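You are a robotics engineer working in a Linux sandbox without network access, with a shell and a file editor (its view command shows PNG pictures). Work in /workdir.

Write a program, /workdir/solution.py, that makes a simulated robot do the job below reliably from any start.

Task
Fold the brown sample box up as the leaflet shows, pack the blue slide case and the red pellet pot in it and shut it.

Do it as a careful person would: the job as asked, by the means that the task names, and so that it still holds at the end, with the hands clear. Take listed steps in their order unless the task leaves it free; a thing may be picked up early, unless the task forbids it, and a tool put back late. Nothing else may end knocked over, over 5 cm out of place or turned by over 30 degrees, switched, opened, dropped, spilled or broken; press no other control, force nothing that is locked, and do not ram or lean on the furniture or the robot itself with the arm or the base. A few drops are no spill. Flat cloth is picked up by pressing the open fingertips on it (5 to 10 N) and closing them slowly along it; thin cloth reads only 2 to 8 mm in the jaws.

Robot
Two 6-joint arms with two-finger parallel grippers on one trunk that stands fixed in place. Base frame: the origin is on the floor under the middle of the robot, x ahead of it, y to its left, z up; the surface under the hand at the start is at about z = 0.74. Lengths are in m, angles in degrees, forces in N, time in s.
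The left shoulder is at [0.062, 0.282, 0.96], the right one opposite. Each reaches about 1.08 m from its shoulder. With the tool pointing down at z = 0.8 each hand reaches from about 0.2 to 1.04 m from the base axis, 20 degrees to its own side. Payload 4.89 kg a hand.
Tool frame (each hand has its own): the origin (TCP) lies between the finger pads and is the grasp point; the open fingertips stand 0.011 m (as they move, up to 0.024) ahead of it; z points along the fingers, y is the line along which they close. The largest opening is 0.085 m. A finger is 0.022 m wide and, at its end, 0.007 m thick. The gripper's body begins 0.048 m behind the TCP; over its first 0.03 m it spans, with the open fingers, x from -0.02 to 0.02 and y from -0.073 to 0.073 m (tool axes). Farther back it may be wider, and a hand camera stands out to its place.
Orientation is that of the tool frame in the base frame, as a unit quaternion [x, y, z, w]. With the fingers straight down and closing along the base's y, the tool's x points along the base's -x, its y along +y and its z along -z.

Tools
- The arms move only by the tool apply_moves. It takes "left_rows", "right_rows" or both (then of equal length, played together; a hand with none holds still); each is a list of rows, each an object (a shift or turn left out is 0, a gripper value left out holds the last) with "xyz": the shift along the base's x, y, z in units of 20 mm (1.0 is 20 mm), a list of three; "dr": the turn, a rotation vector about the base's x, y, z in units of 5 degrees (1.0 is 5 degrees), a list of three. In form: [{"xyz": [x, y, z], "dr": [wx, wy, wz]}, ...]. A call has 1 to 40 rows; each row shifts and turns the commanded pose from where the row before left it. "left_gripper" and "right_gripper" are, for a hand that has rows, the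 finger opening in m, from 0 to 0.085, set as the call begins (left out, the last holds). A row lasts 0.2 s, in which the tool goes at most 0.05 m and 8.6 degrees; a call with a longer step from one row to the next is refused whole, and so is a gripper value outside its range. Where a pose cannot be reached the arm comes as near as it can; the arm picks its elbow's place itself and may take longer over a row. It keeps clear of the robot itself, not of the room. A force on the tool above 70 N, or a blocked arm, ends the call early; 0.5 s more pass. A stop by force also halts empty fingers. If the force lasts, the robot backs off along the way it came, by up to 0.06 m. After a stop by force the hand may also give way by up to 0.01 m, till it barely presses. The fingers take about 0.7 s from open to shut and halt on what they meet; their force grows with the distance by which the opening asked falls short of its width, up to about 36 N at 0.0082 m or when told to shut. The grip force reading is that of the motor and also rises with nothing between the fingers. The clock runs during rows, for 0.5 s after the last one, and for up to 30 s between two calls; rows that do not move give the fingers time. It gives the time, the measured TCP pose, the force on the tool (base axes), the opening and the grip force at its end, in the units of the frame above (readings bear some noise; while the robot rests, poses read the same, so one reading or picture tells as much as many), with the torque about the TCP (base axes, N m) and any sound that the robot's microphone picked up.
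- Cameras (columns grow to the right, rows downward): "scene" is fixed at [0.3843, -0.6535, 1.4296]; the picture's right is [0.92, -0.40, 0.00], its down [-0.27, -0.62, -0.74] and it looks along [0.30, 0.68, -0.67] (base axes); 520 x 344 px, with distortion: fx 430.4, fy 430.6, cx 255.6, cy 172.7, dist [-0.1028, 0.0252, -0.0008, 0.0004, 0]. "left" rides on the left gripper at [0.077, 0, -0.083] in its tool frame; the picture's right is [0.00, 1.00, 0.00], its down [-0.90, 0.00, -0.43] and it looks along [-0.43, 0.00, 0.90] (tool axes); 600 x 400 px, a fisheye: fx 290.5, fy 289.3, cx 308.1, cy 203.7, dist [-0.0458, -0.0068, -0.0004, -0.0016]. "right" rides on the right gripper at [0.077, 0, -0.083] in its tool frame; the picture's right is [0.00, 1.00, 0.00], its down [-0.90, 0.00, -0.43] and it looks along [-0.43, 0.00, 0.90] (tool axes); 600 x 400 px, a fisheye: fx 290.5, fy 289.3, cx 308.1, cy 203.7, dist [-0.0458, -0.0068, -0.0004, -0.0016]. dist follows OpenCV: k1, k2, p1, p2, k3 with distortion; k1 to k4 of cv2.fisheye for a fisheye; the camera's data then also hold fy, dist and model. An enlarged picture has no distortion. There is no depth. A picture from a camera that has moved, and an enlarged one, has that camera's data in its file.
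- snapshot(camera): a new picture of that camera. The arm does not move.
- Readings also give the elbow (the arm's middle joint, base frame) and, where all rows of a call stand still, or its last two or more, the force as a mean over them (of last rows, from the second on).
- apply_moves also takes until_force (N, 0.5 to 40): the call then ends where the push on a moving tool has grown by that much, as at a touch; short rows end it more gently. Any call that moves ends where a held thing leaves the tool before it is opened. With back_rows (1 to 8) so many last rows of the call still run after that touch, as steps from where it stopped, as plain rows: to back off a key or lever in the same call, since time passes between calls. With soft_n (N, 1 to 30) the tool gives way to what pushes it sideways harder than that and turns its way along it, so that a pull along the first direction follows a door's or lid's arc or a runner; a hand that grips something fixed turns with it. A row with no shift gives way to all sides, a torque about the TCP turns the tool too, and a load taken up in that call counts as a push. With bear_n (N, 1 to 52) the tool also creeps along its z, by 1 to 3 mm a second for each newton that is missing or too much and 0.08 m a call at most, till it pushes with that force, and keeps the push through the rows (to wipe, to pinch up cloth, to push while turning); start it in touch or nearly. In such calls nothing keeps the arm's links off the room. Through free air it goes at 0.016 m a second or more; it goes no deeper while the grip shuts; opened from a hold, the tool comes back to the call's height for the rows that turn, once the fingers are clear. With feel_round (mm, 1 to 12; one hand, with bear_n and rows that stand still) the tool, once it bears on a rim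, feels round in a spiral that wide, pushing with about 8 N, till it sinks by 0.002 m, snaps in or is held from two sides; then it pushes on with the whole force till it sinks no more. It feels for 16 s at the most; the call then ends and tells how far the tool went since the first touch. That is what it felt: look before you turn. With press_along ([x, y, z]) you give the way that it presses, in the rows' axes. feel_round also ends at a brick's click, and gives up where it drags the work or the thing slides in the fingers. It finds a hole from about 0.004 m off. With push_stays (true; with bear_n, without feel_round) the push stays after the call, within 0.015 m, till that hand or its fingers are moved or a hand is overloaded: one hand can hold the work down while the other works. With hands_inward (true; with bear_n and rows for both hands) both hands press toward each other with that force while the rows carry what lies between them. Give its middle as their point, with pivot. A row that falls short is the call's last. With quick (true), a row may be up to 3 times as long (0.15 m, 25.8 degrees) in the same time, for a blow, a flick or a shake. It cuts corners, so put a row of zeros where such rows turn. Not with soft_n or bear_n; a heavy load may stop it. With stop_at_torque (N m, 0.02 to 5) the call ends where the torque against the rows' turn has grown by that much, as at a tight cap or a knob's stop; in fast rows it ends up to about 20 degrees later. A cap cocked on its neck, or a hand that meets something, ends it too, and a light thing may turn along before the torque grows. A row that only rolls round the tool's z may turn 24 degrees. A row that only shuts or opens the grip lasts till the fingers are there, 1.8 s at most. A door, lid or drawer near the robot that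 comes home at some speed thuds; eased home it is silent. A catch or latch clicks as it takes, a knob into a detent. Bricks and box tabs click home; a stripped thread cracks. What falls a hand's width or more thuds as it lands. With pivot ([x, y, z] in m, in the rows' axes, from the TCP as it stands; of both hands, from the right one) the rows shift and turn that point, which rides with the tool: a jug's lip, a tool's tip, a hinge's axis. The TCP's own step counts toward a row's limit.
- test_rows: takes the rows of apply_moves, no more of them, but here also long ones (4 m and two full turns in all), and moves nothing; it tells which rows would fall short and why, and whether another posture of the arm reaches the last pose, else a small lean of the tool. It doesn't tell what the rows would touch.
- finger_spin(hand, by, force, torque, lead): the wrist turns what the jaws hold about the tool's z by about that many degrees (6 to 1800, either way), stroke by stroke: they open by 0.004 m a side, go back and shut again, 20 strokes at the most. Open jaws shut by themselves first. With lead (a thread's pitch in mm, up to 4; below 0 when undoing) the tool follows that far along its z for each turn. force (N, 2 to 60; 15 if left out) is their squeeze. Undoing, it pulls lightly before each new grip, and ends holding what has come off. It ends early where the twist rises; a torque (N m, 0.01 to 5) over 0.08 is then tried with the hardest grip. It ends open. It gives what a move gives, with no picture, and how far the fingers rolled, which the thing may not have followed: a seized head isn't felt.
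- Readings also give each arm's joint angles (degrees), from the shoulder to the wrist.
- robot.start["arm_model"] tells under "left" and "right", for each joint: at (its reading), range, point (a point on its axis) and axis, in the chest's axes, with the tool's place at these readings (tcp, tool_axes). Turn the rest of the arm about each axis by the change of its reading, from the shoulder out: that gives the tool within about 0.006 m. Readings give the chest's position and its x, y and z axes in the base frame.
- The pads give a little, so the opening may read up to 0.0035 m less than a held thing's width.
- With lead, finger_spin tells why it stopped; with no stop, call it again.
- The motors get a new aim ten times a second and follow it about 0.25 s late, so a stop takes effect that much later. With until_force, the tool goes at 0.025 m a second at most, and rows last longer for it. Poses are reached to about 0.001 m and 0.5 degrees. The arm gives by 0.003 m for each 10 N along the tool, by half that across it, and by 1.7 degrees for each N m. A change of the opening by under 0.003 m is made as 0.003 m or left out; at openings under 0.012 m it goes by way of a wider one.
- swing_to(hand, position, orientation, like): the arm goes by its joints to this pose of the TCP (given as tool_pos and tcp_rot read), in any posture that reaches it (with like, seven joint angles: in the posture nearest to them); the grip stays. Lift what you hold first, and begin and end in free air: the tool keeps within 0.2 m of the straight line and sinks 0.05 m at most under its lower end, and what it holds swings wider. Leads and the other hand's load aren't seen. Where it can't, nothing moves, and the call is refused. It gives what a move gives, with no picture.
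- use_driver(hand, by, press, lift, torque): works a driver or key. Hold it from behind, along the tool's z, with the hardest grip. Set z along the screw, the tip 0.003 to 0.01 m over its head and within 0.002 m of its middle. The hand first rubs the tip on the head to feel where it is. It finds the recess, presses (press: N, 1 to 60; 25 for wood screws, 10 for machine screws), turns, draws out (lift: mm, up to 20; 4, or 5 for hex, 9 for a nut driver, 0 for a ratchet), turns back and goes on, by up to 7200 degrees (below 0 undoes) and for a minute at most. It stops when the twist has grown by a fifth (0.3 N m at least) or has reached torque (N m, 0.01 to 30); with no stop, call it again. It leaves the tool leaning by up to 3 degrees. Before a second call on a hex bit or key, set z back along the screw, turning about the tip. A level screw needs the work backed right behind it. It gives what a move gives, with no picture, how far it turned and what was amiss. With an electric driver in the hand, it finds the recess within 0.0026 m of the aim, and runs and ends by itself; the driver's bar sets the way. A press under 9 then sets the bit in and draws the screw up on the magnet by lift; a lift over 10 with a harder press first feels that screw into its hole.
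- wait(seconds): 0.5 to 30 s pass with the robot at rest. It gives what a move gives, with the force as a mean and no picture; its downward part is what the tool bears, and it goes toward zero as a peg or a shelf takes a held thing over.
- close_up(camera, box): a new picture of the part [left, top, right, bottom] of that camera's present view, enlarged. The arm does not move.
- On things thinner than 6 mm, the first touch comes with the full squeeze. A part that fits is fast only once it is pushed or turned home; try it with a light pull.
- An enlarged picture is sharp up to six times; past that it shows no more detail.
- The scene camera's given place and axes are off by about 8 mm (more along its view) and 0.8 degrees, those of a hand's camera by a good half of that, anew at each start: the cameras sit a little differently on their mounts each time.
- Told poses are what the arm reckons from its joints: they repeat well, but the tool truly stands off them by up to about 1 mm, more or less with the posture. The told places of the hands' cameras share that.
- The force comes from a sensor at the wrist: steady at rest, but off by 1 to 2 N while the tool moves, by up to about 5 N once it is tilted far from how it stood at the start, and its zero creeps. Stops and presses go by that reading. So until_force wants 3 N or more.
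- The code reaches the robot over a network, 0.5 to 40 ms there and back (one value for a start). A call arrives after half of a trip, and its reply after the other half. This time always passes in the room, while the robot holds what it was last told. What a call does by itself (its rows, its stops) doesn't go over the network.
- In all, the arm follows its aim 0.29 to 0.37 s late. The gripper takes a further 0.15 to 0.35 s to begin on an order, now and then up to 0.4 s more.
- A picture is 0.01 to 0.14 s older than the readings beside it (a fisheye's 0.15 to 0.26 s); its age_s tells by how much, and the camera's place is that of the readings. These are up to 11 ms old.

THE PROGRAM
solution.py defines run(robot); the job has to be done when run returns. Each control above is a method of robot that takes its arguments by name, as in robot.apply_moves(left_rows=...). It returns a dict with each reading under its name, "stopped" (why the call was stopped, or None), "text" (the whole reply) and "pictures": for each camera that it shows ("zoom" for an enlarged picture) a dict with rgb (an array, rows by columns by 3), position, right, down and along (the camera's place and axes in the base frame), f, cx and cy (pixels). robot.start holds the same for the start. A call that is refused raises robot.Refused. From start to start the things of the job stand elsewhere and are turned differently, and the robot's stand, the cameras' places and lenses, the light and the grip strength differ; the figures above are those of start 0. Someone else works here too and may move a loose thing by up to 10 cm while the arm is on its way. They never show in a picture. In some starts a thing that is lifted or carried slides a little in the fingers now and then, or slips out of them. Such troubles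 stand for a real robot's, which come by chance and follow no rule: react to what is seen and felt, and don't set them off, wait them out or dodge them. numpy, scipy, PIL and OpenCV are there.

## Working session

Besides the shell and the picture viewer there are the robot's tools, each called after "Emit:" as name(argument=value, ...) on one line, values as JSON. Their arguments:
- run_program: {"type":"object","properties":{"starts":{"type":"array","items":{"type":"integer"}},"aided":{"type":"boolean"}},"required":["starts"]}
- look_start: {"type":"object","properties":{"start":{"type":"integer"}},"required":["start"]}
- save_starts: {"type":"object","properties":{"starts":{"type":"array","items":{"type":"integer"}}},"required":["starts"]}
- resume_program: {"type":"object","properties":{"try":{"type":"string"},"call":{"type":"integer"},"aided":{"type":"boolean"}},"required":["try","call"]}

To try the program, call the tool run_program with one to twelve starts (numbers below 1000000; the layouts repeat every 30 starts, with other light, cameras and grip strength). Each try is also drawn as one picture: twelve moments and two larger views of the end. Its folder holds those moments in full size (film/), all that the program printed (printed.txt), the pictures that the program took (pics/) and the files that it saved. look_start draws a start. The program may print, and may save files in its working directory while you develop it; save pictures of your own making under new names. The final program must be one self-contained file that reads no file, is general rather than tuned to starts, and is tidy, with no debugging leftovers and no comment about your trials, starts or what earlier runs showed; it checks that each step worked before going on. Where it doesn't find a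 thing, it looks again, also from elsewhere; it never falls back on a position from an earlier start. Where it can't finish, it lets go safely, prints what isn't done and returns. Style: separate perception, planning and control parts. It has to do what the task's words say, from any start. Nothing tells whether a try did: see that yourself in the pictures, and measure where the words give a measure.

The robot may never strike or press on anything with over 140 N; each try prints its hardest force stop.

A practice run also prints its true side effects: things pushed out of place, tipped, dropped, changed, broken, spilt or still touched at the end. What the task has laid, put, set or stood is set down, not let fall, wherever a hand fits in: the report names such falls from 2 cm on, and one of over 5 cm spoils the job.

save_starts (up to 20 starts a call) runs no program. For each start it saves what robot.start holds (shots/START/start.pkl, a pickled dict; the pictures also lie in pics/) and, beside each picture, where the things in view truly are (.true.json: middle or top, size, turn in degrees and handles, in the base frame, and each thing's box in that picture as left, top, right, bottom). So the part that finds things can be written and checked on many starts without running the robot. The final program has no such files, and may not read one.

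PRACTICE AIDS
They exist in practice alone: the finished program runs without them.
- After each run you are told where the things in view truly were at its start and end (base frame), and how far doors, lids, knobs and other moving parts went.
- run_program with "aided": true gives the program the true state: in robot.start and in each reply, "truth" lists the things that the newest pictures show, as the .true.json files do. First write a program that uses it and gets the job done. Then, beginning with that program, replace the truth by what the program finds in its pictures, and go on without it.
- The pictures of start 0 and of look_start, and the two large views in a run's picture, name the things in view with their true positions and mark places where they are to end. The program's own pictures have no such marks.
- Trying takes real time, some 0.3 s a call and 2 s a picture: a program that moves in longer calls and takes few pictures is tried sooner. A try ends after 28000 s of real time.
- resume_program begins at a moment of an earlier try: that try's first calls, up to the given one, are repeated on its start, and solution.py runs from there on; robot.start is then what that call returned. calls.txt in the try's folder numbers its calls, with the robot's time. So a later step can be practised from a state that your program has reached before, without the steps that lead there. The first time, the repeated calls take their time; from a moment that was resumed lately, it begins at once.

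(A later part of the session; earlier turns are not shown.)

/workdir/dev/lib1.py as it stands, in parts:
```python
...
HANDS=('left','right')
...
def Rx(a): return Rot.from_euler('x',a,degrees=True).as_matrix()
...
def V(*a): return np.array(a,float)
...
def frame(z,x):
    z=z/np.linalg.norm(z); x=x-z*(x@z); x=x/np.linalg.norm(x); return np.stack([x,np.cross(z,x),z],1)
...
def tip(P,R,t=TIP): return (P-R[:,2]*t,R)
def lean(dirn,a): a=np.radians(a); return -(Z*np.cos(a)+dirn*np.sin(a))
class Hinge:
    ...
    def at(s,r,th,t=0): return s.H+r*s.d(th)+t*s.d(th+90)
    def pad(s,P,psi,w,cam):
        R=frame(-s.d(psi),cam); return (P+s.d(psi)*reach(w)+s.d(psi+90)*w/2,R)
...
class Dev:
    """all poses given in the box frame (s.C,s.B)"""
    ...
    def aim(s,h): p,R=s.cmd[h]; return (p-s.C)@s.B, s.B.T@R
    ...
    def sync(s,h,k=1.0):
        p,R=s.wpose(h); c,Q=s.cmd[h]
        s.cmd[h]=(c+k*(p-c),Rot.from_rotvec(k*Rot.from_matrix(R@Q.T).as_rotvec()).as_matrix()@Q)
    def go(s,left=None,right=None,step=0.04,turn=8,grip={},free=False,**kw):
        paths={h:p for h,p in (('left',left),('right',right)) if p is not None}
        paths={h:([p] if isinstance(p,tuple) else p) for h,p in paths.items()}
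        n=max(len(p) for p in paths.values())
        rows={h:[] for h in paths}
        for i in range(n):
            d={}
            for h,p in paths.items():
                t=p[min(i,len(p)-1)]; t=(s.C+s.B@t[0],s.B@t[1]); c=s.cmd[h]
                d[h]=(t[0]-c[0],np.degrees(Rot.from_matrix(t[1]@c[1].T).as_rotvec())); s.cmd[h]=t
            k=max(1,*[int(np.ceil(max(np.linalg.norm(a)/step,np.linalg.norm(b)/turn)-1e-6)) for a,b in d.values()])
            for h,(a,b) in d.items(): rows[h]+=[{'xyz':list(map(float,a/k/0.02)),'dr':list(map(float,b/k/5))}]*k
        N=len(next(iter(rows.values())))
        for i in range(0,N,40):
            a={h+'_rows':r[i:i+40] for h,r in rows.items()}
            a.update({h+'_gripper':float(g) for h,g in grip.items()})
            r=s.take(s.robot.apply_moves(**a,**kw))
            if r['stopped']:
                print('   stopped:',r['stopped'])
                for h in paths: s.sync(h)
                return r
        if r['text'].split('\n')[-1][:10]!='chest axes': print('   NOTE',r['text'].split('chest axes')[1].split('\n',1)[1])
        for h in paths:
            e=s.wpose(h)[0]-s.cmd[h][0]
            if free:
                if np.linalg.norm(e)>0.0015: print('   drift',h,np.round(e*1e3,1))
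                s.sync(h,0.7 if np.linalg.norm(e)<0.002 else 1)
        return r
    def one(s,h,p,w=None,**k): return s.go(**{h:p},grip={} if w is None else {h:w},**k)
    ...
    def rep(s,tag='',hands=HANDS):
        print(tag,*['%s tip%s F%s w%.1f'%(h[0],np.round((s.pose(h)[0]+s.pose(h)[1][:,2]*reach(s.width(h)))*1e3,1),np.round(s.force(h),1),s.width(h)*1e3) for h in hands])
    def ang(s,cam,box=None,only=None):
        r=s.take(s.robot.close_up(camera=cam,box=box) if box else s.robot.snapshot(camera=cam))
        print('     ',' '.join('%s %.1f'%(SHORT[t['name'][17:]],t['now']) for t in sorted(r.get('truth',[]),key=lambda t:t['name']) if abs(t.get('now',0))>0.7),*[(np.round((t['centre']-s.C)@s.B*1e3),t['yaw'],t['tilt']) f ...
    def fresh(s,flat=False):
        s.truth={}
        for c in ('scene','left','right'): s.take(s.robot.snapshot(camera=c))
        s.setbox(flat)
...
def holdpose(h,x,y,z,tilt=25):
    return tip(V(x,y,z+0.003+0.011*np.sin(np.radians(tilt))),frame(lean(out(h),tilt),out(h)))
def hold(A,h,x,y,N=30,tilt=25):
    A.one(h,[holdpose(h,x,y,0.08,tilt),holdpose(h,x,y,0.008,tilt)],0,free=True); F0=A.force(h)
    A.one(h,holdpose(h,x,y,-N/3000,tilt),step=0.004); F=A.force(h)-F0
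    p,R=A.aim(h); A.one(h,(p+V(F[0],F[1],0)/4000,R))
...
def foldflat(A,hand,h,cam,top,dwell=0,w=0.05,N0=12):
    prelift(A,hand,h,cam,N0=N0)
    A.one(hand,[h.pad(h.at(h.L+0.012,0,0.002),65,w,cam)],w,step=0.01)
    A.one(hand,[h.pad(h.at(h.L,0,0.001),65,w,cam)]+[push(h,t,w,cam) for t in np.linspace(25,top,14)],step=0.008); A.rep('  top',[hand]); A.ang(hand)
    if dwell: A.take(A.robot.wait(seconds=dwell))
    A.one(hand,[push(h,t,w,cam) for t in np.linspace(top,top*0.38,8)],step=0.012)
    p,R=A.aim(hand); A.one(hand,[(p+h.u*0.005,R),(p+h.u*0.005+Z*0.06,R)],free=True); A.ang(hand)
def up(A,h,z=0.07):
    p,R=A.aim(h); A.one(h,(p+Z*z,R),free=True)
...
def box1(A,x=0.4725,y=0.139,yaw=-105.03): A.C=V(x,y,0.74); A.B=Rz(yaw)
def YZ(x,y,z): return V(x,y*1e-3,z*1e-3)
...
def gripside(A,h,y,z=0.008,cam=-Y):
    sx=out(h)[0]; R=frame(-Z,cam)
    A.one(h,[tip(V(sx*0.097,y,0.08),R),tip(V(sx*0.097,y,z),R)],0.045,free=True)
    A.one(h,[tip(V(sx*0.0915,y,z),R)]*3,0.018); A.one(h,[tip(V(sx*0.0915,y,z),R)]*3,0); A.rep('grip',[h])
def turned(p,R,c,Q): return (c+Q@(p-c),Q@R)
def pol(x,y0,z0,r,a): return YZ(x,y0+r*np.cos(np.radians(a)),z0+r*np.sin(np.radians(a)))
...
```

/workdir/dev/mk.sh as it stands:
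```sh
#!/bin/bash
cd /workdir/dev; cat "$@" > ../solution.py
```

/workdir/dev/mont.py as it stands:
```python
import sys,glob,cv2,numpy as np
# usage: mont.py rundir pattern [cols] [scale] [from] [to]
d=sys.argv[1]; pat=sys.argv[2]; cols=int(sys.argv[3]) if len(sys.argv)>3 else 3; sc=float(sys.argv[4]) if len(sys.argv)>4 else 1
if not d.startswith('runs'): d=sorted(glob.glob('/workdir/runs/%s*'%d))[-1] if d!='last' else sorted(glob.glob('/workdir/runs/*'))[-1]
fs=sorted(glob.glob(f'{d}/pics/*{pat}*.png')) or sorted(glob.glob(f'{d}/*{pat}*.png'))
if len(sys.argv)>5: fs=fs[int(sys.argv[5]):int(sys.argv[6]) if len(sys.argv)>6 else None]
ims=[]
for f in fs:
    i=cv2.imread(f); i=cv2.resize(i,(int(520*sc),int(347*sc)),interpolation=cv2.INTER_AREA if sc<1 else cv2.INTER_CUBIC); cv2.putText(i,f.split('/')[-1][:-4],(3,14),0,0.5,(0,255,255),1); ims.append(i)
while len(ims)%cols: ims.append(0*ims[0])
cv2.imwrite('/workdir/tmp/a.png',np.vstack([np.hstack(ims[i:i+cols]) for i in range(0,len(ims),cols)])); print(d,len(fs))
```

Emit:
resume_program(try="023_start1", call=106, aided=true)

```text
start 1: the program ran to its end; ended at 233 s after 62 calls; force stops 0; side effects: none; picture: runs/024_start1/film.png
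truly, at the start (base frame, m): brown sample box middle [0.472, 0.139, 0.741], turned -105.0 degrees; blue slide case middle [0.569, -0.28, 0.753], turned -143.0 degrees; brown sample box inside top [0.473, 0.139, 0.743], turned -105.0 degrees; red pellet pot middle [0.528, -0.217, 0.753], turned -157.0 degrees; grey sample tray middle [0.548, -0.247, 0.744], turned -147.0 degrees; brown sample box left back ear middle [0.584, 0.225, 0.741], turned to 0.0 degrees (shut 90.0, open 0.0); brown sample box left side middle [0.501, 0.247, 0.741], turned to 0.0 degrees (shut 90.0, open 0.0); brown sample box left lid wing middle [0.664, 0.193, 0.741], turned to 0.0 degrees (shut 90.0, open 0.0); yellow lens cloth middle [0.63, -0.482, 0.762], its own corners [[0.596, -0.401, 0.741], [0.587, -0.474, 0.758], [0.646, -0.615, 0.741], [0.599, -0.498, 0.768]], 18% lying open; brown sample box back wall middle [0.556, 0.116, 0.741], turned to -0.0 degrees (shut 90.0, open 0.0); brown sample box lid middle [0.635, 0.095, 0.741], turned to -0.0 degrees (shut 90.0, open 0.0); brown sample box left front ear middle [0.415, 0.27, 0.741], turned to -0.0 degrees (shut 90.0, open 0.0); brown sample box front wall middle [0.387, 0.162, 0.741], turned to -0.0 degrees (shut 90.0, open 0.0); brown sample box lid flap middle [0.71, 0.075, 0.741], turned to 0.0 degrees (shut 90.0, open 0.0); brown sample box wall top middle [0.364, 0.168, 0.741], turned to -0.0 degrees (shut 90.0, open 0.0); brown sample box right back ear middle [0.526, 0.009, 0.741], turned to 0.0 degrees (shut 90.0, open 0.0)
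truly, at the end (base frame, m): brown sample box middle [0.467, 0.165, 0.742], turned -110.0 degrees; blue slide case middle [0.569, -0.28, 0.753], turned -143.0 degrees; brown sample box inside top [0.468, 0.164, 0.743], turned -110.0 degrees; red pellet pot middle [0.528, -0.217, 0.753], turned -157.0 degrees; brown sample box left lid wing middle [0.658, 0.191, 0.757], turned to 82.9 degrees (shut 90.0, open 0.0); brown sample box lid flap middle [0.699, 0.082, 0.742], turned to 1.1 degrees (shut 90.0, open 0.0); brown sample box lid middle [0.626, 0.108, 0.741], turned to 0.0 degrees (shut 90.0, open 0.0); brown sample box left back ear middle [0.553, 0.207, 0.762], turned to 81.0 degrees (shut 90.0, open 0.0); brown sample box right lid wing middle [0.599, 0.024, 0.757], turned to 84.6 degrees (shut 90.0, open 0.0); brown sample box back wall middle [0.549, 0.135, 0.742], turned to -0.0 degrees (shut 90.0, open 0.0); brown sample box right back ear middle [0.507, 0.078, 0.762], turned to 80.8 degrees (shut 90.0, open 0.0); brown sample box left side middle [0.497, 0.251, 0.762], turned to 88.4 degrees (shut 90.0, open 0.0); sample box leaflet middle [0.867, -0.103, 0.873], turned -94.0 degrees; brown sample box right side middle [0.436, 0.078, 0.762], turned to 89.4 degrees (shut 90.0, open 0.0); brown sample box wall top middle [0.407, 0.186, 0.783], turned to 81.6 degrees (shut 90.0, open 0.0); brown sample box inner wall middle [0.41, 0.185, 0.763], turned to 97.3 degrees (shut 90.0, open 0.0)
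truly, parts that move: brown sample box left back ear turns from 90 (shut) to 0 (open) degrees: 0 at the start, 0 to 81 on the way, 81 at the end; brown sample box left side turns from 90 (shut) to 0 (open) degrees: 0 at the start, 0 to 88.4 on the way, 88.4 at the end; brown sample box left lid wing turns from 90 (shut) to 0 (open) degrees: 0 at the start, 0 to 158.6 on the way, 82.9 at the end; brown sample box back wall turns from 90 (shut) to 0 (open) degrees: -0 at the start, -0.2 to 0.1 on the way, -0 at the end; brown sample box lid turns from 90 (shut) to 0 (open) degrees: -0 at the start, -0 to 0.2 on the way, 0 at the end; brown sample box left front ear turns from 90 (shut) to 0 (open) degrees: -0 at the start, -0 to 89.6 on the way, 89.6 at the end; brown sample box front wall turns from 90 (shut) to 0 (open) degrees: -0 at the start, -0 to 89.5 on the way, 89.3 at the end; brown sample box lid flap turns from 90 (shut) to 0 (open) degrees: 0 at the start, 0 to 1.1 on the way, 1.1 at the end
   drift left [-2.1  1.  -3.1]
box [0.478  0.1396 0.74  ] -104.52978724914111
      FW 89.3 IW 97.3 LBE 81.0 LS 88.4 RBE 80.8 RS 89.4 WT 81.6 (array([-0., -0.,  2.]), -104.0, 0)
   drift left [ 0.9  1.1 -0.8]
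  N 7.6  N 10.2  N 11.3  N 11.6  N 13.9  lifted l tip[-68.4 180.4  22.9] F[-10.5   0.7   1.2] w85.5
  top l tip[-37.4 180.3   7. ] F[ 0.8 -3.8 14.3] w51.7
      FW 89.3 IW 97.3 LBE 81.0 LW 158.6 LS 88.4 RBE 80.8 RS 89.4 WT 81.6 (array([2., 0., 2.]), -104.0, 0)
   stopped: stopped in row 4 (left hand): the held thing left the tool; the commanded pose is now the measured one
      FW 89.3 IW 97.3 LBE 81.0 LW 83.1 LS 88.4 RBE 80.8 RS 89.4 WT 81.6 (array([2., 0., 2.]), -104.0, 0)
   drift right [ 1.3 -0.8 10.2]
  N 11.6  N 12.6  lifted r tip[ 70.4 180.8  22.8] F[8.7 1.7 0.5] w85.5
  top r tip[ 36.6 180.6   5.8] F[-1.1 -1.1 14.2] w51.9
      FW 89.3 LBE 81.0 LW 82.9 LS 88.4 RBE 80.8 RW 162.7 RS 89.4 WT 81.6 (array([0., 1., 2.]), -104.0, 0)
   stopped: stopped in row 5 (right hand): the held thing left the tool; the commanded pose is now the measured one
      FW 89.3 IW 97.3 LBE 81.0 LW 82.9 LS 88.4 RBE 80.8 RW 84.6 RS 89.4 WT 81.6 (array([0., 1., 2.]), -104.0, 0)
  N 4.2  N 4.7  N 4.1  N 5.4  N 4.9  lifted r tip[ 15.2 198.3  12.3] F[0.3 0.4 0. ] w85.3
  top r tip[ 15.  180.3   6.1] F[ 4.2 -6.3 12.5] w51.7
      IW 97.3 LBE 81.0 LFE 89.6 LW 82.9 LS 88.4 FLAP 1.1 RBE 80.8 RW 84.6 RS 89.4 WT 81.6 (array([-22., -17.,   2.]), -110.0, 0)
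      IW 97.3 LBE 81.0 LW 82.9 LS 88.4 FLAP 1.1 RBE 80.8 RW 84.6 RS 89.4 WT 81.6 (array([-22., -17.,   2.]), -110.0, 0)
   drift left [ 2.4  1.3 11. ]
```

```bash
cd /workdir; tail -1 runs/024_start1/calls.txt; python3 - <<'EOF'
s=open('/workdir/dev/lib1.py').read()
s=s.replace("grip={},free=False,**kw):\n        paths","grip={},free=False,**kw):\n        if left is None and right is None: return\n        paths")
s=s.replace("""                for h in paths: s.sync(h)
                return r""","""                for h in HANDS: s.sync(h)
                return r""")
open('/workdir/dev/lib1.py','w').write(s)
EOF
cat > dev/e7.py <<'EOF'
def run(robot):
    A=Dev(robot); box1(A,0.467,0.165,-110)
    A.go(**{h:(A.aim(h)[0]+Z*0.06,A.aim(h)[1]) for h in HANDS},free=True); A.fresh()
    h=Hinge(V(0.015,0.2306,0.0015),Y,Z,0.033)
    A.go(right=h.pad(h.at(h.L+0.008,0,0.1),86,0.085,X),left=holdpose('left',-0.045,0.19,0.1),grip={'right':0.085},free=True)
    hold(A,'left',-0.045,0.19,45)
    foldflat(A,'right',h,X,168,N0=19)
    up(A,'left',0.1); up(A,'right',0.05); A.fresh()
    gripside(A,'left',-0.02,z=0.012)
    g=A.aim('left'); w=0.05
    h=Hinge(V(0.015,0.0665,0.0015),Y,Z,0.1641)
    A.go(left=turned(*g,V(0,-0.0665,0),Rx(4)),right=h.pad(h.at(h.L+0.02,0,0.08),65,w,X),grip={'right':w},free=True)
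    A.one('right',[h.pad(h.at(h.L+0.015,0,0.002),65,w,X),h.pad(h.at(h.L-0.002,0,0.002),65,w,X)],step=0.01); A.rep('under'); A.ang('right')
    A.one('left',(g[0]-Z*0.005,g[1]),step=0.006); A.rep('down')
EOF
dev/mk.sh lib1.py e7.py
```

```text
168 233.2 s apply_moves
```

Emit:
resume_program(try="024_start1", call=168, aided=true)

```text
start 1: the program ran to its end; ended at 276 s after 36 calls; force stops 0; side effects: sample box flap is still touched; sample box left side is still touched; picture: runs/025_start1/film.png
truly, at the start (base frame, m): brown sample box middle [0.472, 0.139, 0.741], turned -105.0 degrees; blue slide case middle [0.569, -0.28, 0.753], turned -143.0 degrees; brown sample box inside top [0.473, 0.139, 0.743], turned -105.0 degrees; red pellet pot middle [0.528, -0.217, 0.753], turned -157.0 degrees; grey sample tray middle [0.548, -0.247, 0.744], turned -147.0 degrees; brown sample box left back ear middle [0.584, 0.225, 0.741], turned to 0.0 degrees (shut 90.0, open 0.0); brown sample box left side middle [0.501, 0.247, 0.741], turned to 0.0 degrees (shut 90.0, open 0.0); brown sample box left lid wing middle [0.664, 0.193, 0.741], turned to 0.0 degrees (shut 90.0, open 0.0); yellow lens cloth middle [0.63, -0.482, 0.762], its own corners [[0.596, -0.401, 0.741], [0.587, -0.474, 0.758], [0.646, -0.615, 0.741], [0.599, -0.498, 0.768]], 18% lying open; brown sample box back wall middle [0.556, 0.116, 0.741], turned to -0.0 degrees (shut 90.0, open 0.0); brown sample box lid middle [0.635, 0.095, 0.741], turned to -0.0 degrees (shut 90.0, open 0.0); brown sample box left front ear middle [0.415, 0.27, 0.741], turned to -0.0 degrees (shut 90.0, open 0.0); brown sample box front wall middle [0.387, 0.162, 0.741], turned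 to -0.0 degrees (shut 90.0, open 0.0); brown sample box lid flap middle [0.71, 0.075, 0.741], turned to 0.0 degrees (shut 90.0, open 0.0); brown sample box wall top middle [0.364, 0.168, 0.741], turned to -0.0 degrees (shut 90.0, open 0.0); brown sample box right back ear middle [0.526, 0.009, 0.741], turned to 0.0 degrees (shut 90.0, open 0.0)
truly, at the end (base frame, m): brown sample box middle [0.465, 0.172, 0.741], turned -112.0 degrees; blue slide case middle [0.569, -0.28, 0.753], turned -143.0 degrees; brown sample box inside top [0.467, 0.172, 0.743], turned -112.0 degrees; red pellet pot middle [0.528, -0.217, 0.753], turned -157.0 degrees; brown sample box left side middle [0.499, 0.258, 0.762], turned to 89.9 degrees (shut 90.0, open 0.0); brown sample box lid flap middle [0.683, 0.087, 0.766], turned to 74.8 degrees (shut 90.0, open 0.0); brown sample box lid middle [0.623, 0.11, 0.746], turned to 1.5 degrees (shut 90.0, open 0.0); brown sample box right lid wing middle [0.592, 0.027, 0.762], turned to 84.6 degrees (shut 90.0, open 0.0); brown sample box left back ear middle [0.553, 0.212, 0.762], turned to 80.9 degrees (shut 90.0, open 0.0); brown sample box inner wall middle [0.41, 0.194, 0.763], turned to 97.3 degrees (shut 90.0, open 0.0); brown sample box wall top middle [0.406, 0.196, 0.783], turned to 81.6 degrees (shut 90.0, open 0.0); brown sample box front wall middle [0.403, 0.197, 0.762], turned to 89.3 degrees (shut 90.0, open 0.0); brown sample box left lid wing middle [0.657, 0.192, 0.762], turned to 82.9 degrees (shut 90.0, open 0.0); brown sample box back wall middle [0.547, 0.14, 0.742], turned to 1.9 degrees (shut 90.0, open 0.0); brown sample box right back ear middle [0.502, 0.084, 0.762], turned to 80.8 degrees (shut 90.0, open 0.0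); brown sample box right front ear middle [0.382, 0.134, 0.762], turned to 89.5 degrees (shut 90.0, open 0.0)
truly, parts that move: brown sample box left back ear turns from 90 (shut) to 0 (open) degrees: 0 at the start, 0 to 81 on the way, 80.9 at the end; brown sample box left side turns from 90 (shut) to 0 (open) degrees: 0 at the start, 0 to 89.9 on the way, 89.9 at the end; brown sample box left lid wing turns from 90 (shut) to 0 (open) degrees: 0 at the start, 0 to 158.6 on the way, 82.9 at the end; brown sample box back wall turns from 90 (shut) to 0 (open) degrees: -0 at the start, -0.4 to 1.9 on the way, 1.9 at the end; brown sample box lid turns from 90 (shut) to 0 (open) degrees: -0 at the start, -0 to 1.5 on the way, 1.5 at the end; brown sample box left front ear turns from 90 (shut) to 0 (open) degrees: -0 at the start, -0 to 89.6 on the way, 89.6 at the end; brown sample box front wall turns from 90 (shut) to 0 (open) degrees: -0 at the start, -0 to 89.5 on the way, 89.3 at the end; brown sample box lid flap turns from 90 (shut) to 0 (open) degrees: 0 at the start, 0 to 144.1 on the way, 74.8 at the end
box [0.4666 0.1646 0.74  ] -109.51497141980421
  N 10.1  N 13.1  N 13.5  N 15.2  N 15.7  lifted r tip[ 15.5 211.1  20.5] F[ 2.4 12.7  2.6] w85.5
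  top r tip[ 14.1 185.3   9.8] F[-0.8  4.6  8.8] w51.2
      FW 89.3 IW 97.3 LBE 81.0 LW 82.9 LS 88.4 FLAP 144.1 RBE 80.8 RW 84.6 RS 89.4 WT 81.6 (array([-7., -3.,  2.]), -111.0, 0)
      IW 97.3 LBE 81.0 LFE 89.6 LW 82.9 LS 88.4 FLAP 74.8 RBE 80.8 RW 84.6 RS 89.4 (array([-7., -3.,  2.]), -111.0, 0)
box [0.4653 0.1721 0.74  ] -111.46991458555166
grip l tip[-91.5 -19.7  11.6] F[-0.6 -0.8 -0.3] w2.8
under l tip[-91.9 -21.1  15. ] F[-0.4 -0.5  0. ] w2.8 r tip[ 15.9 205.9  14. ] F[-1.   1.   2.5] w50.4
      FW 89.3 IW 97.3 LBE 80.9 LW 82.9 LS 89.7 FLAP 74.8 RBE 80.8 RFE 89.5 RW 84.6 WT 81.6 (array([-1., -1.,  6.]), -112.0, 4)
down l tip[-91.9 -19.8  11.3] F[-2.2 -6.  10.8] w2.8 r tip[ 15.7 206.3  14.5] F[0.2 2.3 1.9] w50.4
```

```bash
cd /workdir; tail -1 runs/025_start1/calls.txt; cat >> dev/lib1.py <<'EOF'
def ctip(P,psi,cam): return tip(P,frame(-(Z*np.sin(np.radians(psi))-Y*np.cos(np.radians(psi))),cam))
EOF
cat > dev/e7.py <<'EOF'
def run(robot):
    A=Dev(robot); box1(A,0.4653,0.1721,-111.5); w=0.05
    h=Hinge(V(0.015,0.0665,0.0015),Y,Z,0.1641)
    P=lambda r,t: h.pad(h.at(r,t),max(65,t-15),w,X)
    A.one('right',[P(r/1e3,t) for r,t in ((161,5),(158,10),(155,18),(152,30),(150,45),(148,60),(148,75),(148,90))],step=0.015); A.rep('up'); A.ang('right')
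    A.one('right',[P(r/1e3,t) for r,t in ((148,75),(148,60),(148,45),(150,33),(185,33))],step=0.02); A.ang('right')
    g=A.aim('left'); A.one('left',[g]*2+[(g[0]+Z*0.005,g[1])]*2,0.04); A.one('left',(g[0]+Z*0.09,g[1]),free=True); A.fresh()
    F=lambda z: ctip(YZ(-0.04,-63,z),90,-X)
    A.one('left',[F(90),F(20)],0.04,free=True); A.one('left',[F(20)]*4,0); A.rep('front')
    A.one('right',[P(r/1e3,t) for r,t in ((185,30),(150,33),(148,45),(148,60),(148,75),(148,90))],step=0.02); A.rep('up'); A.ang('right')
EOF
dev/mk.sh lib1.py e7.py
```

```text
204 275.7 s apply_moves
```

Emit:
resume_program(try="025_start1", call=204, aided=true)

```text
start 1: the program ran to its end; ended at 294 s after 13 calls; force stops 0; side effects: sample box front is still touched; sample box inner is still touched; sample box lid is still touched; picture: runs/026_start1/film.png
truly, at the start (base frame, m): brown sample box middle [0.472, 0.139, 0.741], turned -105.0 degrees; blue slide case middle [0.569, -0.28, 0.753], turned -143.0 degrees; brown sample box inside top [0.473, 0.139, 0.743], turned -105.0 degrees; red pellet pot middle [0.528, -0.217, 0.753], turned -157.0 degrees; grey sample tray middle [0.548, -0.247, 0.744], turned -147.0 degrees; brown sample box left back ear middle [0.584, 0.225, 0.741], turned to 0.0 degrees (shut 90.0, open 0.0); brown sample box left side middle [0.501, 0.247, 0.741], turned to 0.0 degrees (shut 90.0, open 0.0); brown sample box left lid wing middle [0.664, 0.193, 0.741], turned to 0.0 degrees (shut 90.0, open 0.0); yellow lens cloth middle [0.63, -0.482, 0.762], its own corners [[0.596, -0.401, 0.741], [0.587, -0.474, 0.758], [0.646, -0.615, 0.741], [0.599, -0.498, 0.768]], 18% lying open; brown sample box back wall middle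 [0.556, 0.116, 0.741], turned to -0.0 degrees (shut 90.0, open 0.0); brown sample box lid middle [0.635, 0.095, 0.741], turned to -0.0 degrees (shut 90.0, open 0.0); brown sample box left front ear middle [0.415, 0.27, 0.741], turned to -0.0 degrees (shut 90.0, open 0.0); brown sample box front wall middle [0.387, 0.162, 0.741], turned to -0.0 degrees (shut 90.0, open 0.0); brown sample box lid flap middle [0.71, 0.075, 0.741], turned to 0.0 degrees (shut 90.0, open 0.0); brown sample box wall top middle [0.364, 0.168, 0.741], turned to -0.0 degrees (shut 90.0, open 0.0); brown sample box right back ear middle [0.526, 0.009, 0.741], turned to 0.0 degrees (shut 90.0, open 0.0)
truly, at the end (base frame, m): brown sample box middle [0.466, 0.171, 0.743], turned -112.0 degrees; blue slide case middle [0.569, -0.28, 0.753], turned -143.0 degrees; brown sample box inside top [0.468, 0.17, 0.744], turned -112.0 degrees; red pellet pot middle [0.528, -0.217, 0.753], turned -157.0 degrees; brown sample box lid flap middle [0.509, 0.154, 0.906], turned to 74.8 degrees (shut 90.0, open 0.0); brown sample box wall top middle [0.407, 0.195, 0.783], turned to 82.0 degrees (shut 90.0, open 0.0); brown sample box inner wall middle [0.41, 0.194, 0.763], turned to 98.7 degrees (shut 90.0, open 0.0); brown sample box front wall middle [0.404, 0.197, 0.762], turned to 90.4 degrees (shut 90.0, open 0.0); brown sample box lid middle [0.532, 0.144, 0.843], turned to 28.8 degrees (shut 90.0, open 0.0); brown sample box left side middle [0.501, 0.256, 0.763], turned to 89.5 degrees (shut 90.0, open 0.0); brown sample box right lid wing middle [0.485, 0.068, 0.844], turned to 84.5 degrees (shut 90.0, open 0.0); brown sample box right front ear middle [0.382, 0.134, 0.763], turned to 89.8 degrees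 (shut 90.0, open 0.0); brown sample box left lid wing middle [0.552, 0.232, 0.844], turned to 82.9 degrees (shut 90.0, open 0.0); brown sample box left back ear middle [0.551, 0.21, 0.764], turned to 87.8 degrees (shut 90.0, open 0.0); brown sample box back wall middle [0.534, 0.143, 0.763], turned to 68.6 degrees (shut 90.0, open 0.0); brown sample box right side middle [0.431, 0.086, 0.764], turned to 88.6 degrees (shut 90.0, open 0.0)
truly, parts that move: brown sample box left back ear turns from 90 (shut) to 0 (open) degrees: 0 at the start, 0 to 87.8 on the way, 87.8 at the end; brown sample box left side turns from 90 (shut) to 0 (open) degrees: 0 at the start, 0 to 89.9 on the way, 89.5 at the end; brown sample box left lid wing turns from 90 (shut) to 0 (open) degrees: 0 at the start, 0 to 82.9 on the way, 82.9 at the end; brown sample box back wall turns from 90 (shut) to 0 (open) degrees: -0 at the start, -0.4 to 68.6 on the way, 68.6 at the end; brown sample box lid turns from 90 (shut) to 0 (open) degrees: -0 at the start, -0 to 33.7 on the way, 28.8 at the end; brown sample box left front ear turns from 90 (shut) to 0 (open) degrees: -0 at the start, -0 to -0 on the way, -0 at the end; brown sample box front wall turns from 90 (shut) to 0 (open) degrees: -0 at the start, -0 to 90.4 on the way, 90.4 at the end; brown sample box lid flap turns from 90 (shut) to 0 (open) degrees: 0 at the start, 0 to 144.1 on the way, 74.8 at the end
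up l tip[-91.5 -19.5  11.4] F[-0.4 -3.2 12.1] w3.2 r tip[ 14.8  41.8 156.5] F[0.  1.5 0.5] w50.4
      BW 65.5 FW 89.3 IW 97.3 LBE 87.7 LW 82.9 LS 89.7 LID 33.7 FLAP 74.8 RBE 87.1 RFE 89.5 RW 84.6 WT 81.6 (array([ 0., -0.,  2.]), -112.0, 0)
      BW 26.3 FW 89.3 IW 97.3 LBE 82.8 LW 82.9 LS 89.8 LID 14.6 FLAP 74.8 RBE 81.0 RFE 89.5 RW 84.5 WT 81.6 (array([-0.,  1.,  2.]), -112.0, 0)
   drift left [-0.3 -0.1 -4.9]
box [0.466 0.172 0.74 ] -111.89466776284068
front l tip[-39.6 -62.7  18.8] F[-0.2 -0.5 -0.3] w9.7 r tip[ 13.2 198.1 112.8] F[-0.2  0.9  1.1] w50.4
up l tip[-39.3 -63.   18.8] F[ 0.7 -1.1 -0.1] w9.7 r tip[ 14.7  42.2 156.2] F[-1.1  1.8  1. ] w50.4
      BW 68.6 FW 90.4 IW 98.7 LBE 87.8 LW 82.9 LS 89.5 LID 28.8 FLAP 74.8 RFE 89.8 RW 84.5 RS 88.6 WT 82.0 (array([1., 0., 3.]), -112.0, 1)
```

```bash
cd /workdir; tail -2 runs/026_start1/calls.txt; cat > dev/e7.py <<'EOF'
def run(robot):
    A=Dev(robot); box1(A,0.466,0.172,-111.9); w=0.05
    h=Hinge(V(0.015,0.0665,0.0015),Y,Z,0.1641)
    P=lambda r,t: h.pad(h.at(r,t),max(65,t-15),w,X)
    A.one('right',[P(r/1e3,t) for r,t in ((148,75),(148,60),(148,45),(150,33),(185,33))],step=0.03)
    F=lambda z,a: tip(YZ(-0.048,-63,z),frame(lean(-X,a),-X))
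    A.go(left=[F(20,0)]*3,right=[A.aim('right')]*3,grip={'left':0.03,'right':0}); A.one('left',[F(30,20),F(27,42)],free=True); A.one('left',[F(27,42)]*4,0); A.rep('front')
    C=lambda y0,z0,r,a,psi: ctip(pol(0.02,y0,z0,r,a),psi,X)
    A.one('right',[C(66.5,1.5,175,28,115),C(66.5,1.5,140,33,115),C(66.5,1.5,140,55,115),C(66.5,1.5,140,75,110),C(66.5,43,100,90,100),C(66.5,43,100,110,90)],step=0.02); A.rep('110'); A.ang('left')
    for As in ((125,135),(145,),(155,)):
        A.one('right',[C(66.5,45,100,a,90) for a in As],step=0.01); A.rep(str(As)); A.ang('left')
EOF
dev/mk.sh lib1.py e7.py
```

```text
216 294.5 s apply_moves
217 294.5 s snapshot
```

Emit:
resume_program(try="026_start1", call=216, aided=true)

```text
start 1: the program ran to its end; ended at 310 s after 12 calls; force stops 0; side effects: sample box front is still touched; sample box inner is still touched; picture: runs/027_start1/film.png
truly, at the start (base frame, m): brown sample box middle [0.472, 0.139, 0.741], turned -105.0 degrees; blue slide case middle [0.569, -0.28, 0.753], turned -143.0 degrees; brown sample box inside top [0.473, 0.139, 0.743], turned -105.0 degrees; red pellet pot middle [0.528, -0.217, 0.753], turned -157.0 degrees; grey sample tray middle [0.548, -0.247, 0.744], turned -147.0 degrees; brown sample box left back ear middle [0.584, 0.225, 0.741], turned to 0.0 degrees (shut 90.0, open 0.0); brown sample box left side middle [0.501, 0.247, 0.741], turned to 0.0 degrees (shut 90.0, open 0.0); brown sample box left lid wing middle [0.664, 0.193, 0.741], turned to 0.0 degrees (shut 90.0, open 0.0); yellow lens cloth middle [0.63, -0.482, 0.762], its own corners [[0.596, -0.401, 0.741], [0.587, -0.474, 0.758], [0.646, -0.615, 0.741], [0.599, -0.498, 0.768]], 18% lying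 open; brown sample box back wall middle [0.556, 0.116, 0.741], turned to -0.0 degrees (shut 90.0, open 0.0); brown sample box lid middle [0.635, 0.095, 0.741], turned to -0.0 degrees (shut 90.0, open 0.0); brown sample box left front ear middle [0.415, 0.27, 0.741], turned to -0.0 degrees (shut 90.0, open 0.0); brown sample box front wall middle [0.387, 0.162, 0.741], turned to -0.0 degrees (shut 90.0, open 0.0); brown sample box lid flap middle [0.71, 0.075, 0.741], turned to 0.0 degrees (shut 90.0, open 0.0); brown sample box wall top middle [0.364, 0.168, 0.741], turned to -0.0 degrees (shut 90.0, open 0.0); brown sample box right back ear middle [0.526, 0.009, 0.741], turned to 0.0 degrees (shut 90.0, open 0.0)
truly, at the end (base frame, m): brown sample box middle [0.47, 0.176, 0.75], turned -112.0 degrees; blue slide case middle [0.569, -0.28, 0.753], turned -143.0 degrees; brown sample box inside top [0.472, 0.175, 0.751], turned -112.0 degrees; red pellet pot middle [0.528, -0.217, 0.753], turned -157.0 degrees; brown sample box left front ear middle [0.436, 0.261, 0.77], turned to 89.5 degrees (shut 90.0, open 0.0); brown sample box wall top middle [0.412, 0.2, 0.791], turned to 85.0 degrees (shut 90.0, open 0.0); brown sample box inner wall middle [0.414, 0.198, 0.771], turned to 95.7 degrees (shut 90.0, open 0.0); brown sample box front wall middle [0.408, 0.201, 0.771], turned to 89.4 degrees (shut 90.0, open 0.0); brown sample box left side middle [0.505, 0.261, 0.77], turned to 89.4 degrees (shut 90.0, open 0.0); brown sample box right front ear middle [0.387, 0.138, 0.771], turned to 89.5 degrees (shut 90.0, open 0.0); brown sample box right side middle [0.436, 0.09, 0.771], turned to 88.6 degrees (shut 90.0, open 0.0); brown sample box right back ear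 middle [0.507, 0.087, 0.771], turned to 80.8 degrees (shut 90.0, open 0.0); brown sample box left back ear middle [0.558, 0.214, 0.77], turned to 81.1 degrees (shut 90.0, open 0.0); brown sample box back wall middle [0.551, 0.143, 0.754], turned to 11.4 degrees (shut 90.0, open 0.0); brown sample box right lid wing middle [0.583, 0.035, 0.8], turned to 84.5 degrees (shut 90.0, open 0.0); brown sample box lid middle [0.621, 0.115, 0.785], turned to 15.2 degrees (shut 90.0, open 0.0)
truly, parts that move: brown sample box left back ear turns from 90 (shut) to 0 (open) degrees: 0 at the start, 0 to 87.8 on the way, 81.1 at the end; brown sample box left side turns from 90 (shut) to 0 (open) degrees: 0 at the start, 0 to 89.9 on the way, 89.4 at the end; brown sample box left lid wing turns from 90 (shut) to 0 (open) degrees: 0 at the start, 0 to 82.9 on the way, 82.9 at the end; brown sample box back wall turns from 90 (shut) to 0 (open) degrees: -0 at the start, -0 to 68.6 on the way, 11.4 at the end; brown sample box lid turns from 90 (shut) to 0 (open) degrees: -0 at the start, -0 to 41.5 on the way, 15.2 at the end; brown sample box left front ear turns from 90 (shut) to 0 (open) degrees: -0 at the start, -0 to 89.8 on the way, 89.5 at the end; brown sample box front wall turns from 90 (shut) to 0 (open) degrees: -0 at the start, -0 to 90.4 on the way, 89.4 at the end; brown sample box lid flap turns from 90 (shut) to 0 (open) degrees: 0 at the start, 0 to 74.8 on the way, 71 at the end
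   drift left [-1.1  1.7  0.3]
front l tip[-47.8 -65.   25. ] F[-4.5 -9.2 -0.6] w9.9 r tip[ 16.  201.5 113. ] F[2.5 9.2 7.3] w3.6
   stopped: stopped in row 8 (right hand): the held thing left the tool; the commanded pose is now the measured one
110 l tip[-47.7 -60.8  27. ] F[-2.3  0.1 -0.9] w9.7 r tip[ 20.1 141.2 117.2] F[-0.6  1.5  1.5] w0.0
      BW 11.4 FW 89.4 IW 95.7 LBE 81.1 LFE 89.5 LW 82.9 LS 89.4 LID 15.2 FLAP 71.0 RFE 89.5 RW 84.5 WT 85.0 (array([-5.,  2., 10.]), -112.0, 0)
(125, 135) l tip[-47.7 -60.9  26.8] F[-2.6  0.1 -0.7] w9.7 r tip[ 20.5  -4.9 116.2] F[0.  0.8 0.8] w0.0
      BW 11.4 FW 89.4 IW 95.7 LBE 81.1 LFE 89.5 LS 89.4 LID 15.2 RBE 80.8 RFE 89.5 RW 84.5 RS 88.6 WT 85.0 (array([-5.,  2., 10.]), -112.0, 0)
(145,) l tip[-47.7 -60.8  26.8] F[-2.2  0.2 -1.1] w9.7 r tip[ 20.5 -16.2 102.4] F[0.1 0.8 0.4] w0.0
      BW 11.4 FW 89.4 IW 95.7 LBE 81.1 LFE 89.5 LS 89.4 LID 15.2 RBE 80.8 RFE 89.5 RW 84.5 RS 88.6 WT 85.0 (array([-5.,  2., 10.]), -112.0, 0)
(155,) l tip[-47.7 -60.8  26.8] F[-2.6  0.3 -0.8] w9.7 r tip[ 20.4 -24.   87.4] F[-0.6  0.7  0.7] w0.0
      BW 11.4 FW 89.4 IW 95.7 LBE 81.1 LFE 89.5 LS 89.4 LID 15.2 RBE 80.8 RFE 89.5 RW 84.5 RS 88.6 WT 85.0 (array([-5.,  2., 10.]), -112.0, 0)
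```

```bash
cd /workdir; python3 - <<'EOF'
s=open('/workdir/dev/e7.py').read()
s=s.replace("(150,33),(185,33))],step=0.03)","(150,33),(185,31),(225,40))],step=0.03)")
s=s.replace("A.one('left',[F(30,20),F(27,42)],free=True)","A.one('left',[F(30,20),F(27,42)]+[F(27,42)]*2,free=True)")
s=s.replace("A.go(left=[F(20,0)]*3,right=[A.aim('right')]*3","A.go(left=[F(20,0)]*5,right=[A.aim('right')]*5")
s=s.replace("C(66.5,1.5,175,28,115),C(66.5,1.5,140,33,115)","C(66.5,1.5,195,32,115),C(66.5,1.5,190,24,125),C(66.5,1.5,150,27,135),C(66.5,1.5,140,40,130)")
open('/workdir/dev/e7.py','w').write(s)
EOF
dev/mk.sh lib1.py e7.py
```

```text
(no output)
```

Emit:
resume_program(try="026_start1", call=216, aided=true)

```text
start 1: the program ran to its end; ended at 311 s after 12 calls; force stops 1, the hardest at 78 N; side effects: sample box front is still touched; sample box inner is still touched; sample box lid is still touched; sample box left dust is still touched; picture: runs/028_start1/film.png
truly, at the start (base frame, m): brown sample box middle [0.472, 0.139, 0.741], turned -105.0 degrees; blue slide case middle [0.569, -0.28, 0.753], turned -143.0 degrees; brown sample box inside top [0.473, 0.139, 0.743], turned -105.0 degrees; red pellet pot middle [0.528, -0.217, 0.753], turned -157.0 degrees; grey sample tray middle [0.548, -0.247, 0.744], turned -147.0 degrees; brown sample box left back ear middle [0.584, 0.225, 0.741], turned to 0.0 degrees (shut 90.0, open 0.0); brown sample box left side middle [0.501, 0.247, 0.741], turned to 0.0 degrees (shut 90.0, open 0.0); brown sample box left lid wing middle [0.664, 0.193, 0.741], turned to 0.0 degrees (shut 90.0, open 0.0); yellow lens cloth middle [0.63, -0.482, 0.762], its own corners [[0.596, -0.401, 0.741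], [0.587, -0.474, 0.758], [0.646, -0.615, 0.741], [0.599, -0.498, 0.768]], 18% lying open; brown sample box back wall middle [0.556, 0.116, 0.741], turned to -0.0 degrees (shut 90.0, open 0.0); brown sample box lid middle [0.635, 0.095, 0.741], turned to -0.0 degrees (shut 90.0, open 0.0); brown sample box left front ear middle [0.415, 0.27, 0.741], turned to -0.0 degrees (shut 90.0, open 0.0); brown sample box front wall middle [0.387, 0.162, 0.741], turned to -0.0 degrees (shut 90.0, open 0.0); brown sample box lid flap middle [0.71, 0.075, 0.741], turned to 0.0 degrees (shut 90.0, open 0.0); brown sample box wall top middle [0.364, 0.168, 0.741], turned to -0.0 degrees (shut 90.0, open 0.0); brown sample box right back ear middle [0.526, 0.009, 0.741], turned to 0.0 degrees (shut 90.0, open 0.0)
truly, at the end (base frame, m): brown sample box middle [0.461, 0.176, 0.748], turned -118.0 degrees; blue slide case middle [0.569, -0.28, 0.753], turned -143.0 degrees; red pellet pot middle [0.528, -0.217, 0.753], turned -157.0 degrees; brown sample box left front ear middle [0.434, 0.264, 0.762], turned to 89.6 degrees (shut 90.0, open 0.0); brown sample box lid flap middle [0.429, 0.192, 0.867], turned to 73.2 degrees (shut 90.0, open 0.0); brown sample box wall top middle [0.402, 0.207, 0.782], turned to 94.0 degrees (shut 90.0, open 0.0); brown sample box lid middle [0.482, 0.164, 0.836], turned to 55.8 degrees (shut 90.0, open 0.0); brown sample box front wall middle [0.4, 0.207, 0.762], turned to 90.1 degrees (shut 90.0, open 0.0); brown sample box inner wall middle [0.406, 0.204, 0.762], turned to 86.7 degrees (shut 90.0, open 0.0); brown sample box left side middle [0.502, 0.258, 0.769], turned to 89.4 degrees (shut 90.0, open 0.0); brown sample box right lid wing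 middle [0.431, 0.092, 0.826], turned to 84.5 degrees (shut 90.0, open 0.0); brown sample box left lid wing middle [0.519, 0.255, 0.829], turned to 49.5 degrees (shut 90.0, open 0.0); brown sample box right front ear middle [0.373, 0.147, 0.762], turned to 89.6 degrees (shut 90.0, open 0.0); brown sample box back wall middle [0.522, 0.144, 0.776], turned to 77.8 degrees (shut 90.0, open 0.0); brown sample box right side middle [0.417, 0.095, 0.769], turned to 89.6 degrees (shut 90.0, open 0.0); grey sample tray middle [0.548, -0.247, 0.744], turned -147.0 degrees
truly, parts that move: brown sample box left back ear turns from 90 (shut) to 0 (open) degrees: 0 at the start, 0 to 89.2 on the way, 88.5 at the end; brown sample box left side turns from 90 (shut) to 0 (open) degrees: 0 at the start, 0 to 89.5 on the way, 89.4 at the end; brown sample box left lid wing turns from 90 (shut) to 0 (open) degrees: 0 at the start, 0 to 82.9 on the way, 49.5 at the end; brown sample box back wall turns from 90 (shut) to 0 (open) degrees: -0 at the start, -0 to 86.3 on the way, 77.8 at the end; brown sample box lid turns from 90 (shut) to 0 (open) degrees: -0 at the start, -0 to 58.2 on the way, 55.8 at the end; brown sample box left front ear turns from 90 (shut) to 0 (open) degrees: -0 at the start, -0 to 90 on the way, 89.6 at the end; brown sample box front wall turns from 90 (shut) to 0 (open) degrees: -0 at the start, -0 to 90.6 on the way, 90.1 at the end; brown sample box lid flap turns from 90 (shut) to 0 (open) degrees: 0 at the start, 0 to 74.8 on the way, 73.2 at the end
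front l tip[-47.5 -63.2  27. ] F[-3.1  0.2 -1.2] w9.7 r tip[ 14.9 214.2 154.3] F[-0.9  0.5  1.8] w0.0
110 l tip[-47.4 -63.3  26.9] F[-2.6  0.3 -1.3] w9.7 r tip[ 19.8  31.9 137.1] F[-0.2  0.9 -0.2] w0.0
      BW 86.3 FW 90.0 IW 98.6 LBE 89.2 LFE 89.6 LW 82.8 LS 89.1 LID 29.9 FLAP 73.2 RFE 89.6 RW 84.5 WT 82.0 (array([-6.,  1.,  2.]), -112.0, 1)
(125, 135) l tip[-49.3 -66.1  26.3] F[-16.3 -10.4  -3.5] w12.7 r tip[ 21.6   2.1 129.4] F[16.2 15.  29.8] w0.0
      BW 78.9 FW 90.6 IW 89.4 LBE 88.6 LFE 90.0 LW 62.5 LS 89.1 LID 48.9 FLAP 73.2 RFE 90.0 RW 84.5 WT 91.3 (array([-2., -5.,  7.]), -117.0, 5)
(145,) l tip[-49.4 -64.2  26.9] F[-17.8  -4.6  -6.4] w15.3 r tip[ 21.9 -10.  121.2] F[19.5 12.9 42.2] w0.0
      BW 76.7 FW 90.2 IW 86.2 LBE 88.5 LFE 89.7 LW 46.8 LS 89.4 LID 58.2 FLAP 73.2 RFE 89.7 RW 84.5 WT 94.5 (array([ 1., -4., 11.]), -119.0, 8)
   stopped: stopped in row 2 (right hand): the force on the tool passed its limit at 78 N (the readings are from after the stop); the commanded pose is now the measured one
(155,) l tip[-49.7 -66.8  25.8] F[-4.5 -7.3 -0.4] w14.4 r tip[ 19.8  -8.9 121.8] F[0.8 6.3 3. ] w4.8
      BW 77.8 FW 90.1 IW 86.7 LBE 88.5 LFE 89.6 LW 49.5 LS 89.4 LID 55.8 FLAP 73.2 RFE 89.6 RW 84.5 WT 94.0 (array([-2., -6.,  8.]), -118.0, 6)
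```

```bash
cd /workdir; ls runs/028_start1/film runs/028_start1/pics | tr '\n' ' '; python3 - <<'EOF'
import cv2,glob,numpy as np
f=sorted(glob.glob('runs/028_start1/film/*'))
i=cv2.imread('runs/028_start1/film.png'); print(i.shape)
EOF
python3 dev/mont.py 028 left 2 1.3
```

```text
runs/028_start1/film: 00_291s.png 01_291s.png 02_291s.png 03_307s.png 04_307s.png 05_307s.png 06_307s.png 07_307s.png 08_307s.png 09_311s.png 10_311s.png 11_311s.png  runs/028_start1/pics: 270_left.json 270_left.png 272_left.json 272_left.png 274_left.json 274_left.png 276_left.json 276_left.png (1000, 1280, 3)
/workdir/runs/028_start1 4
```

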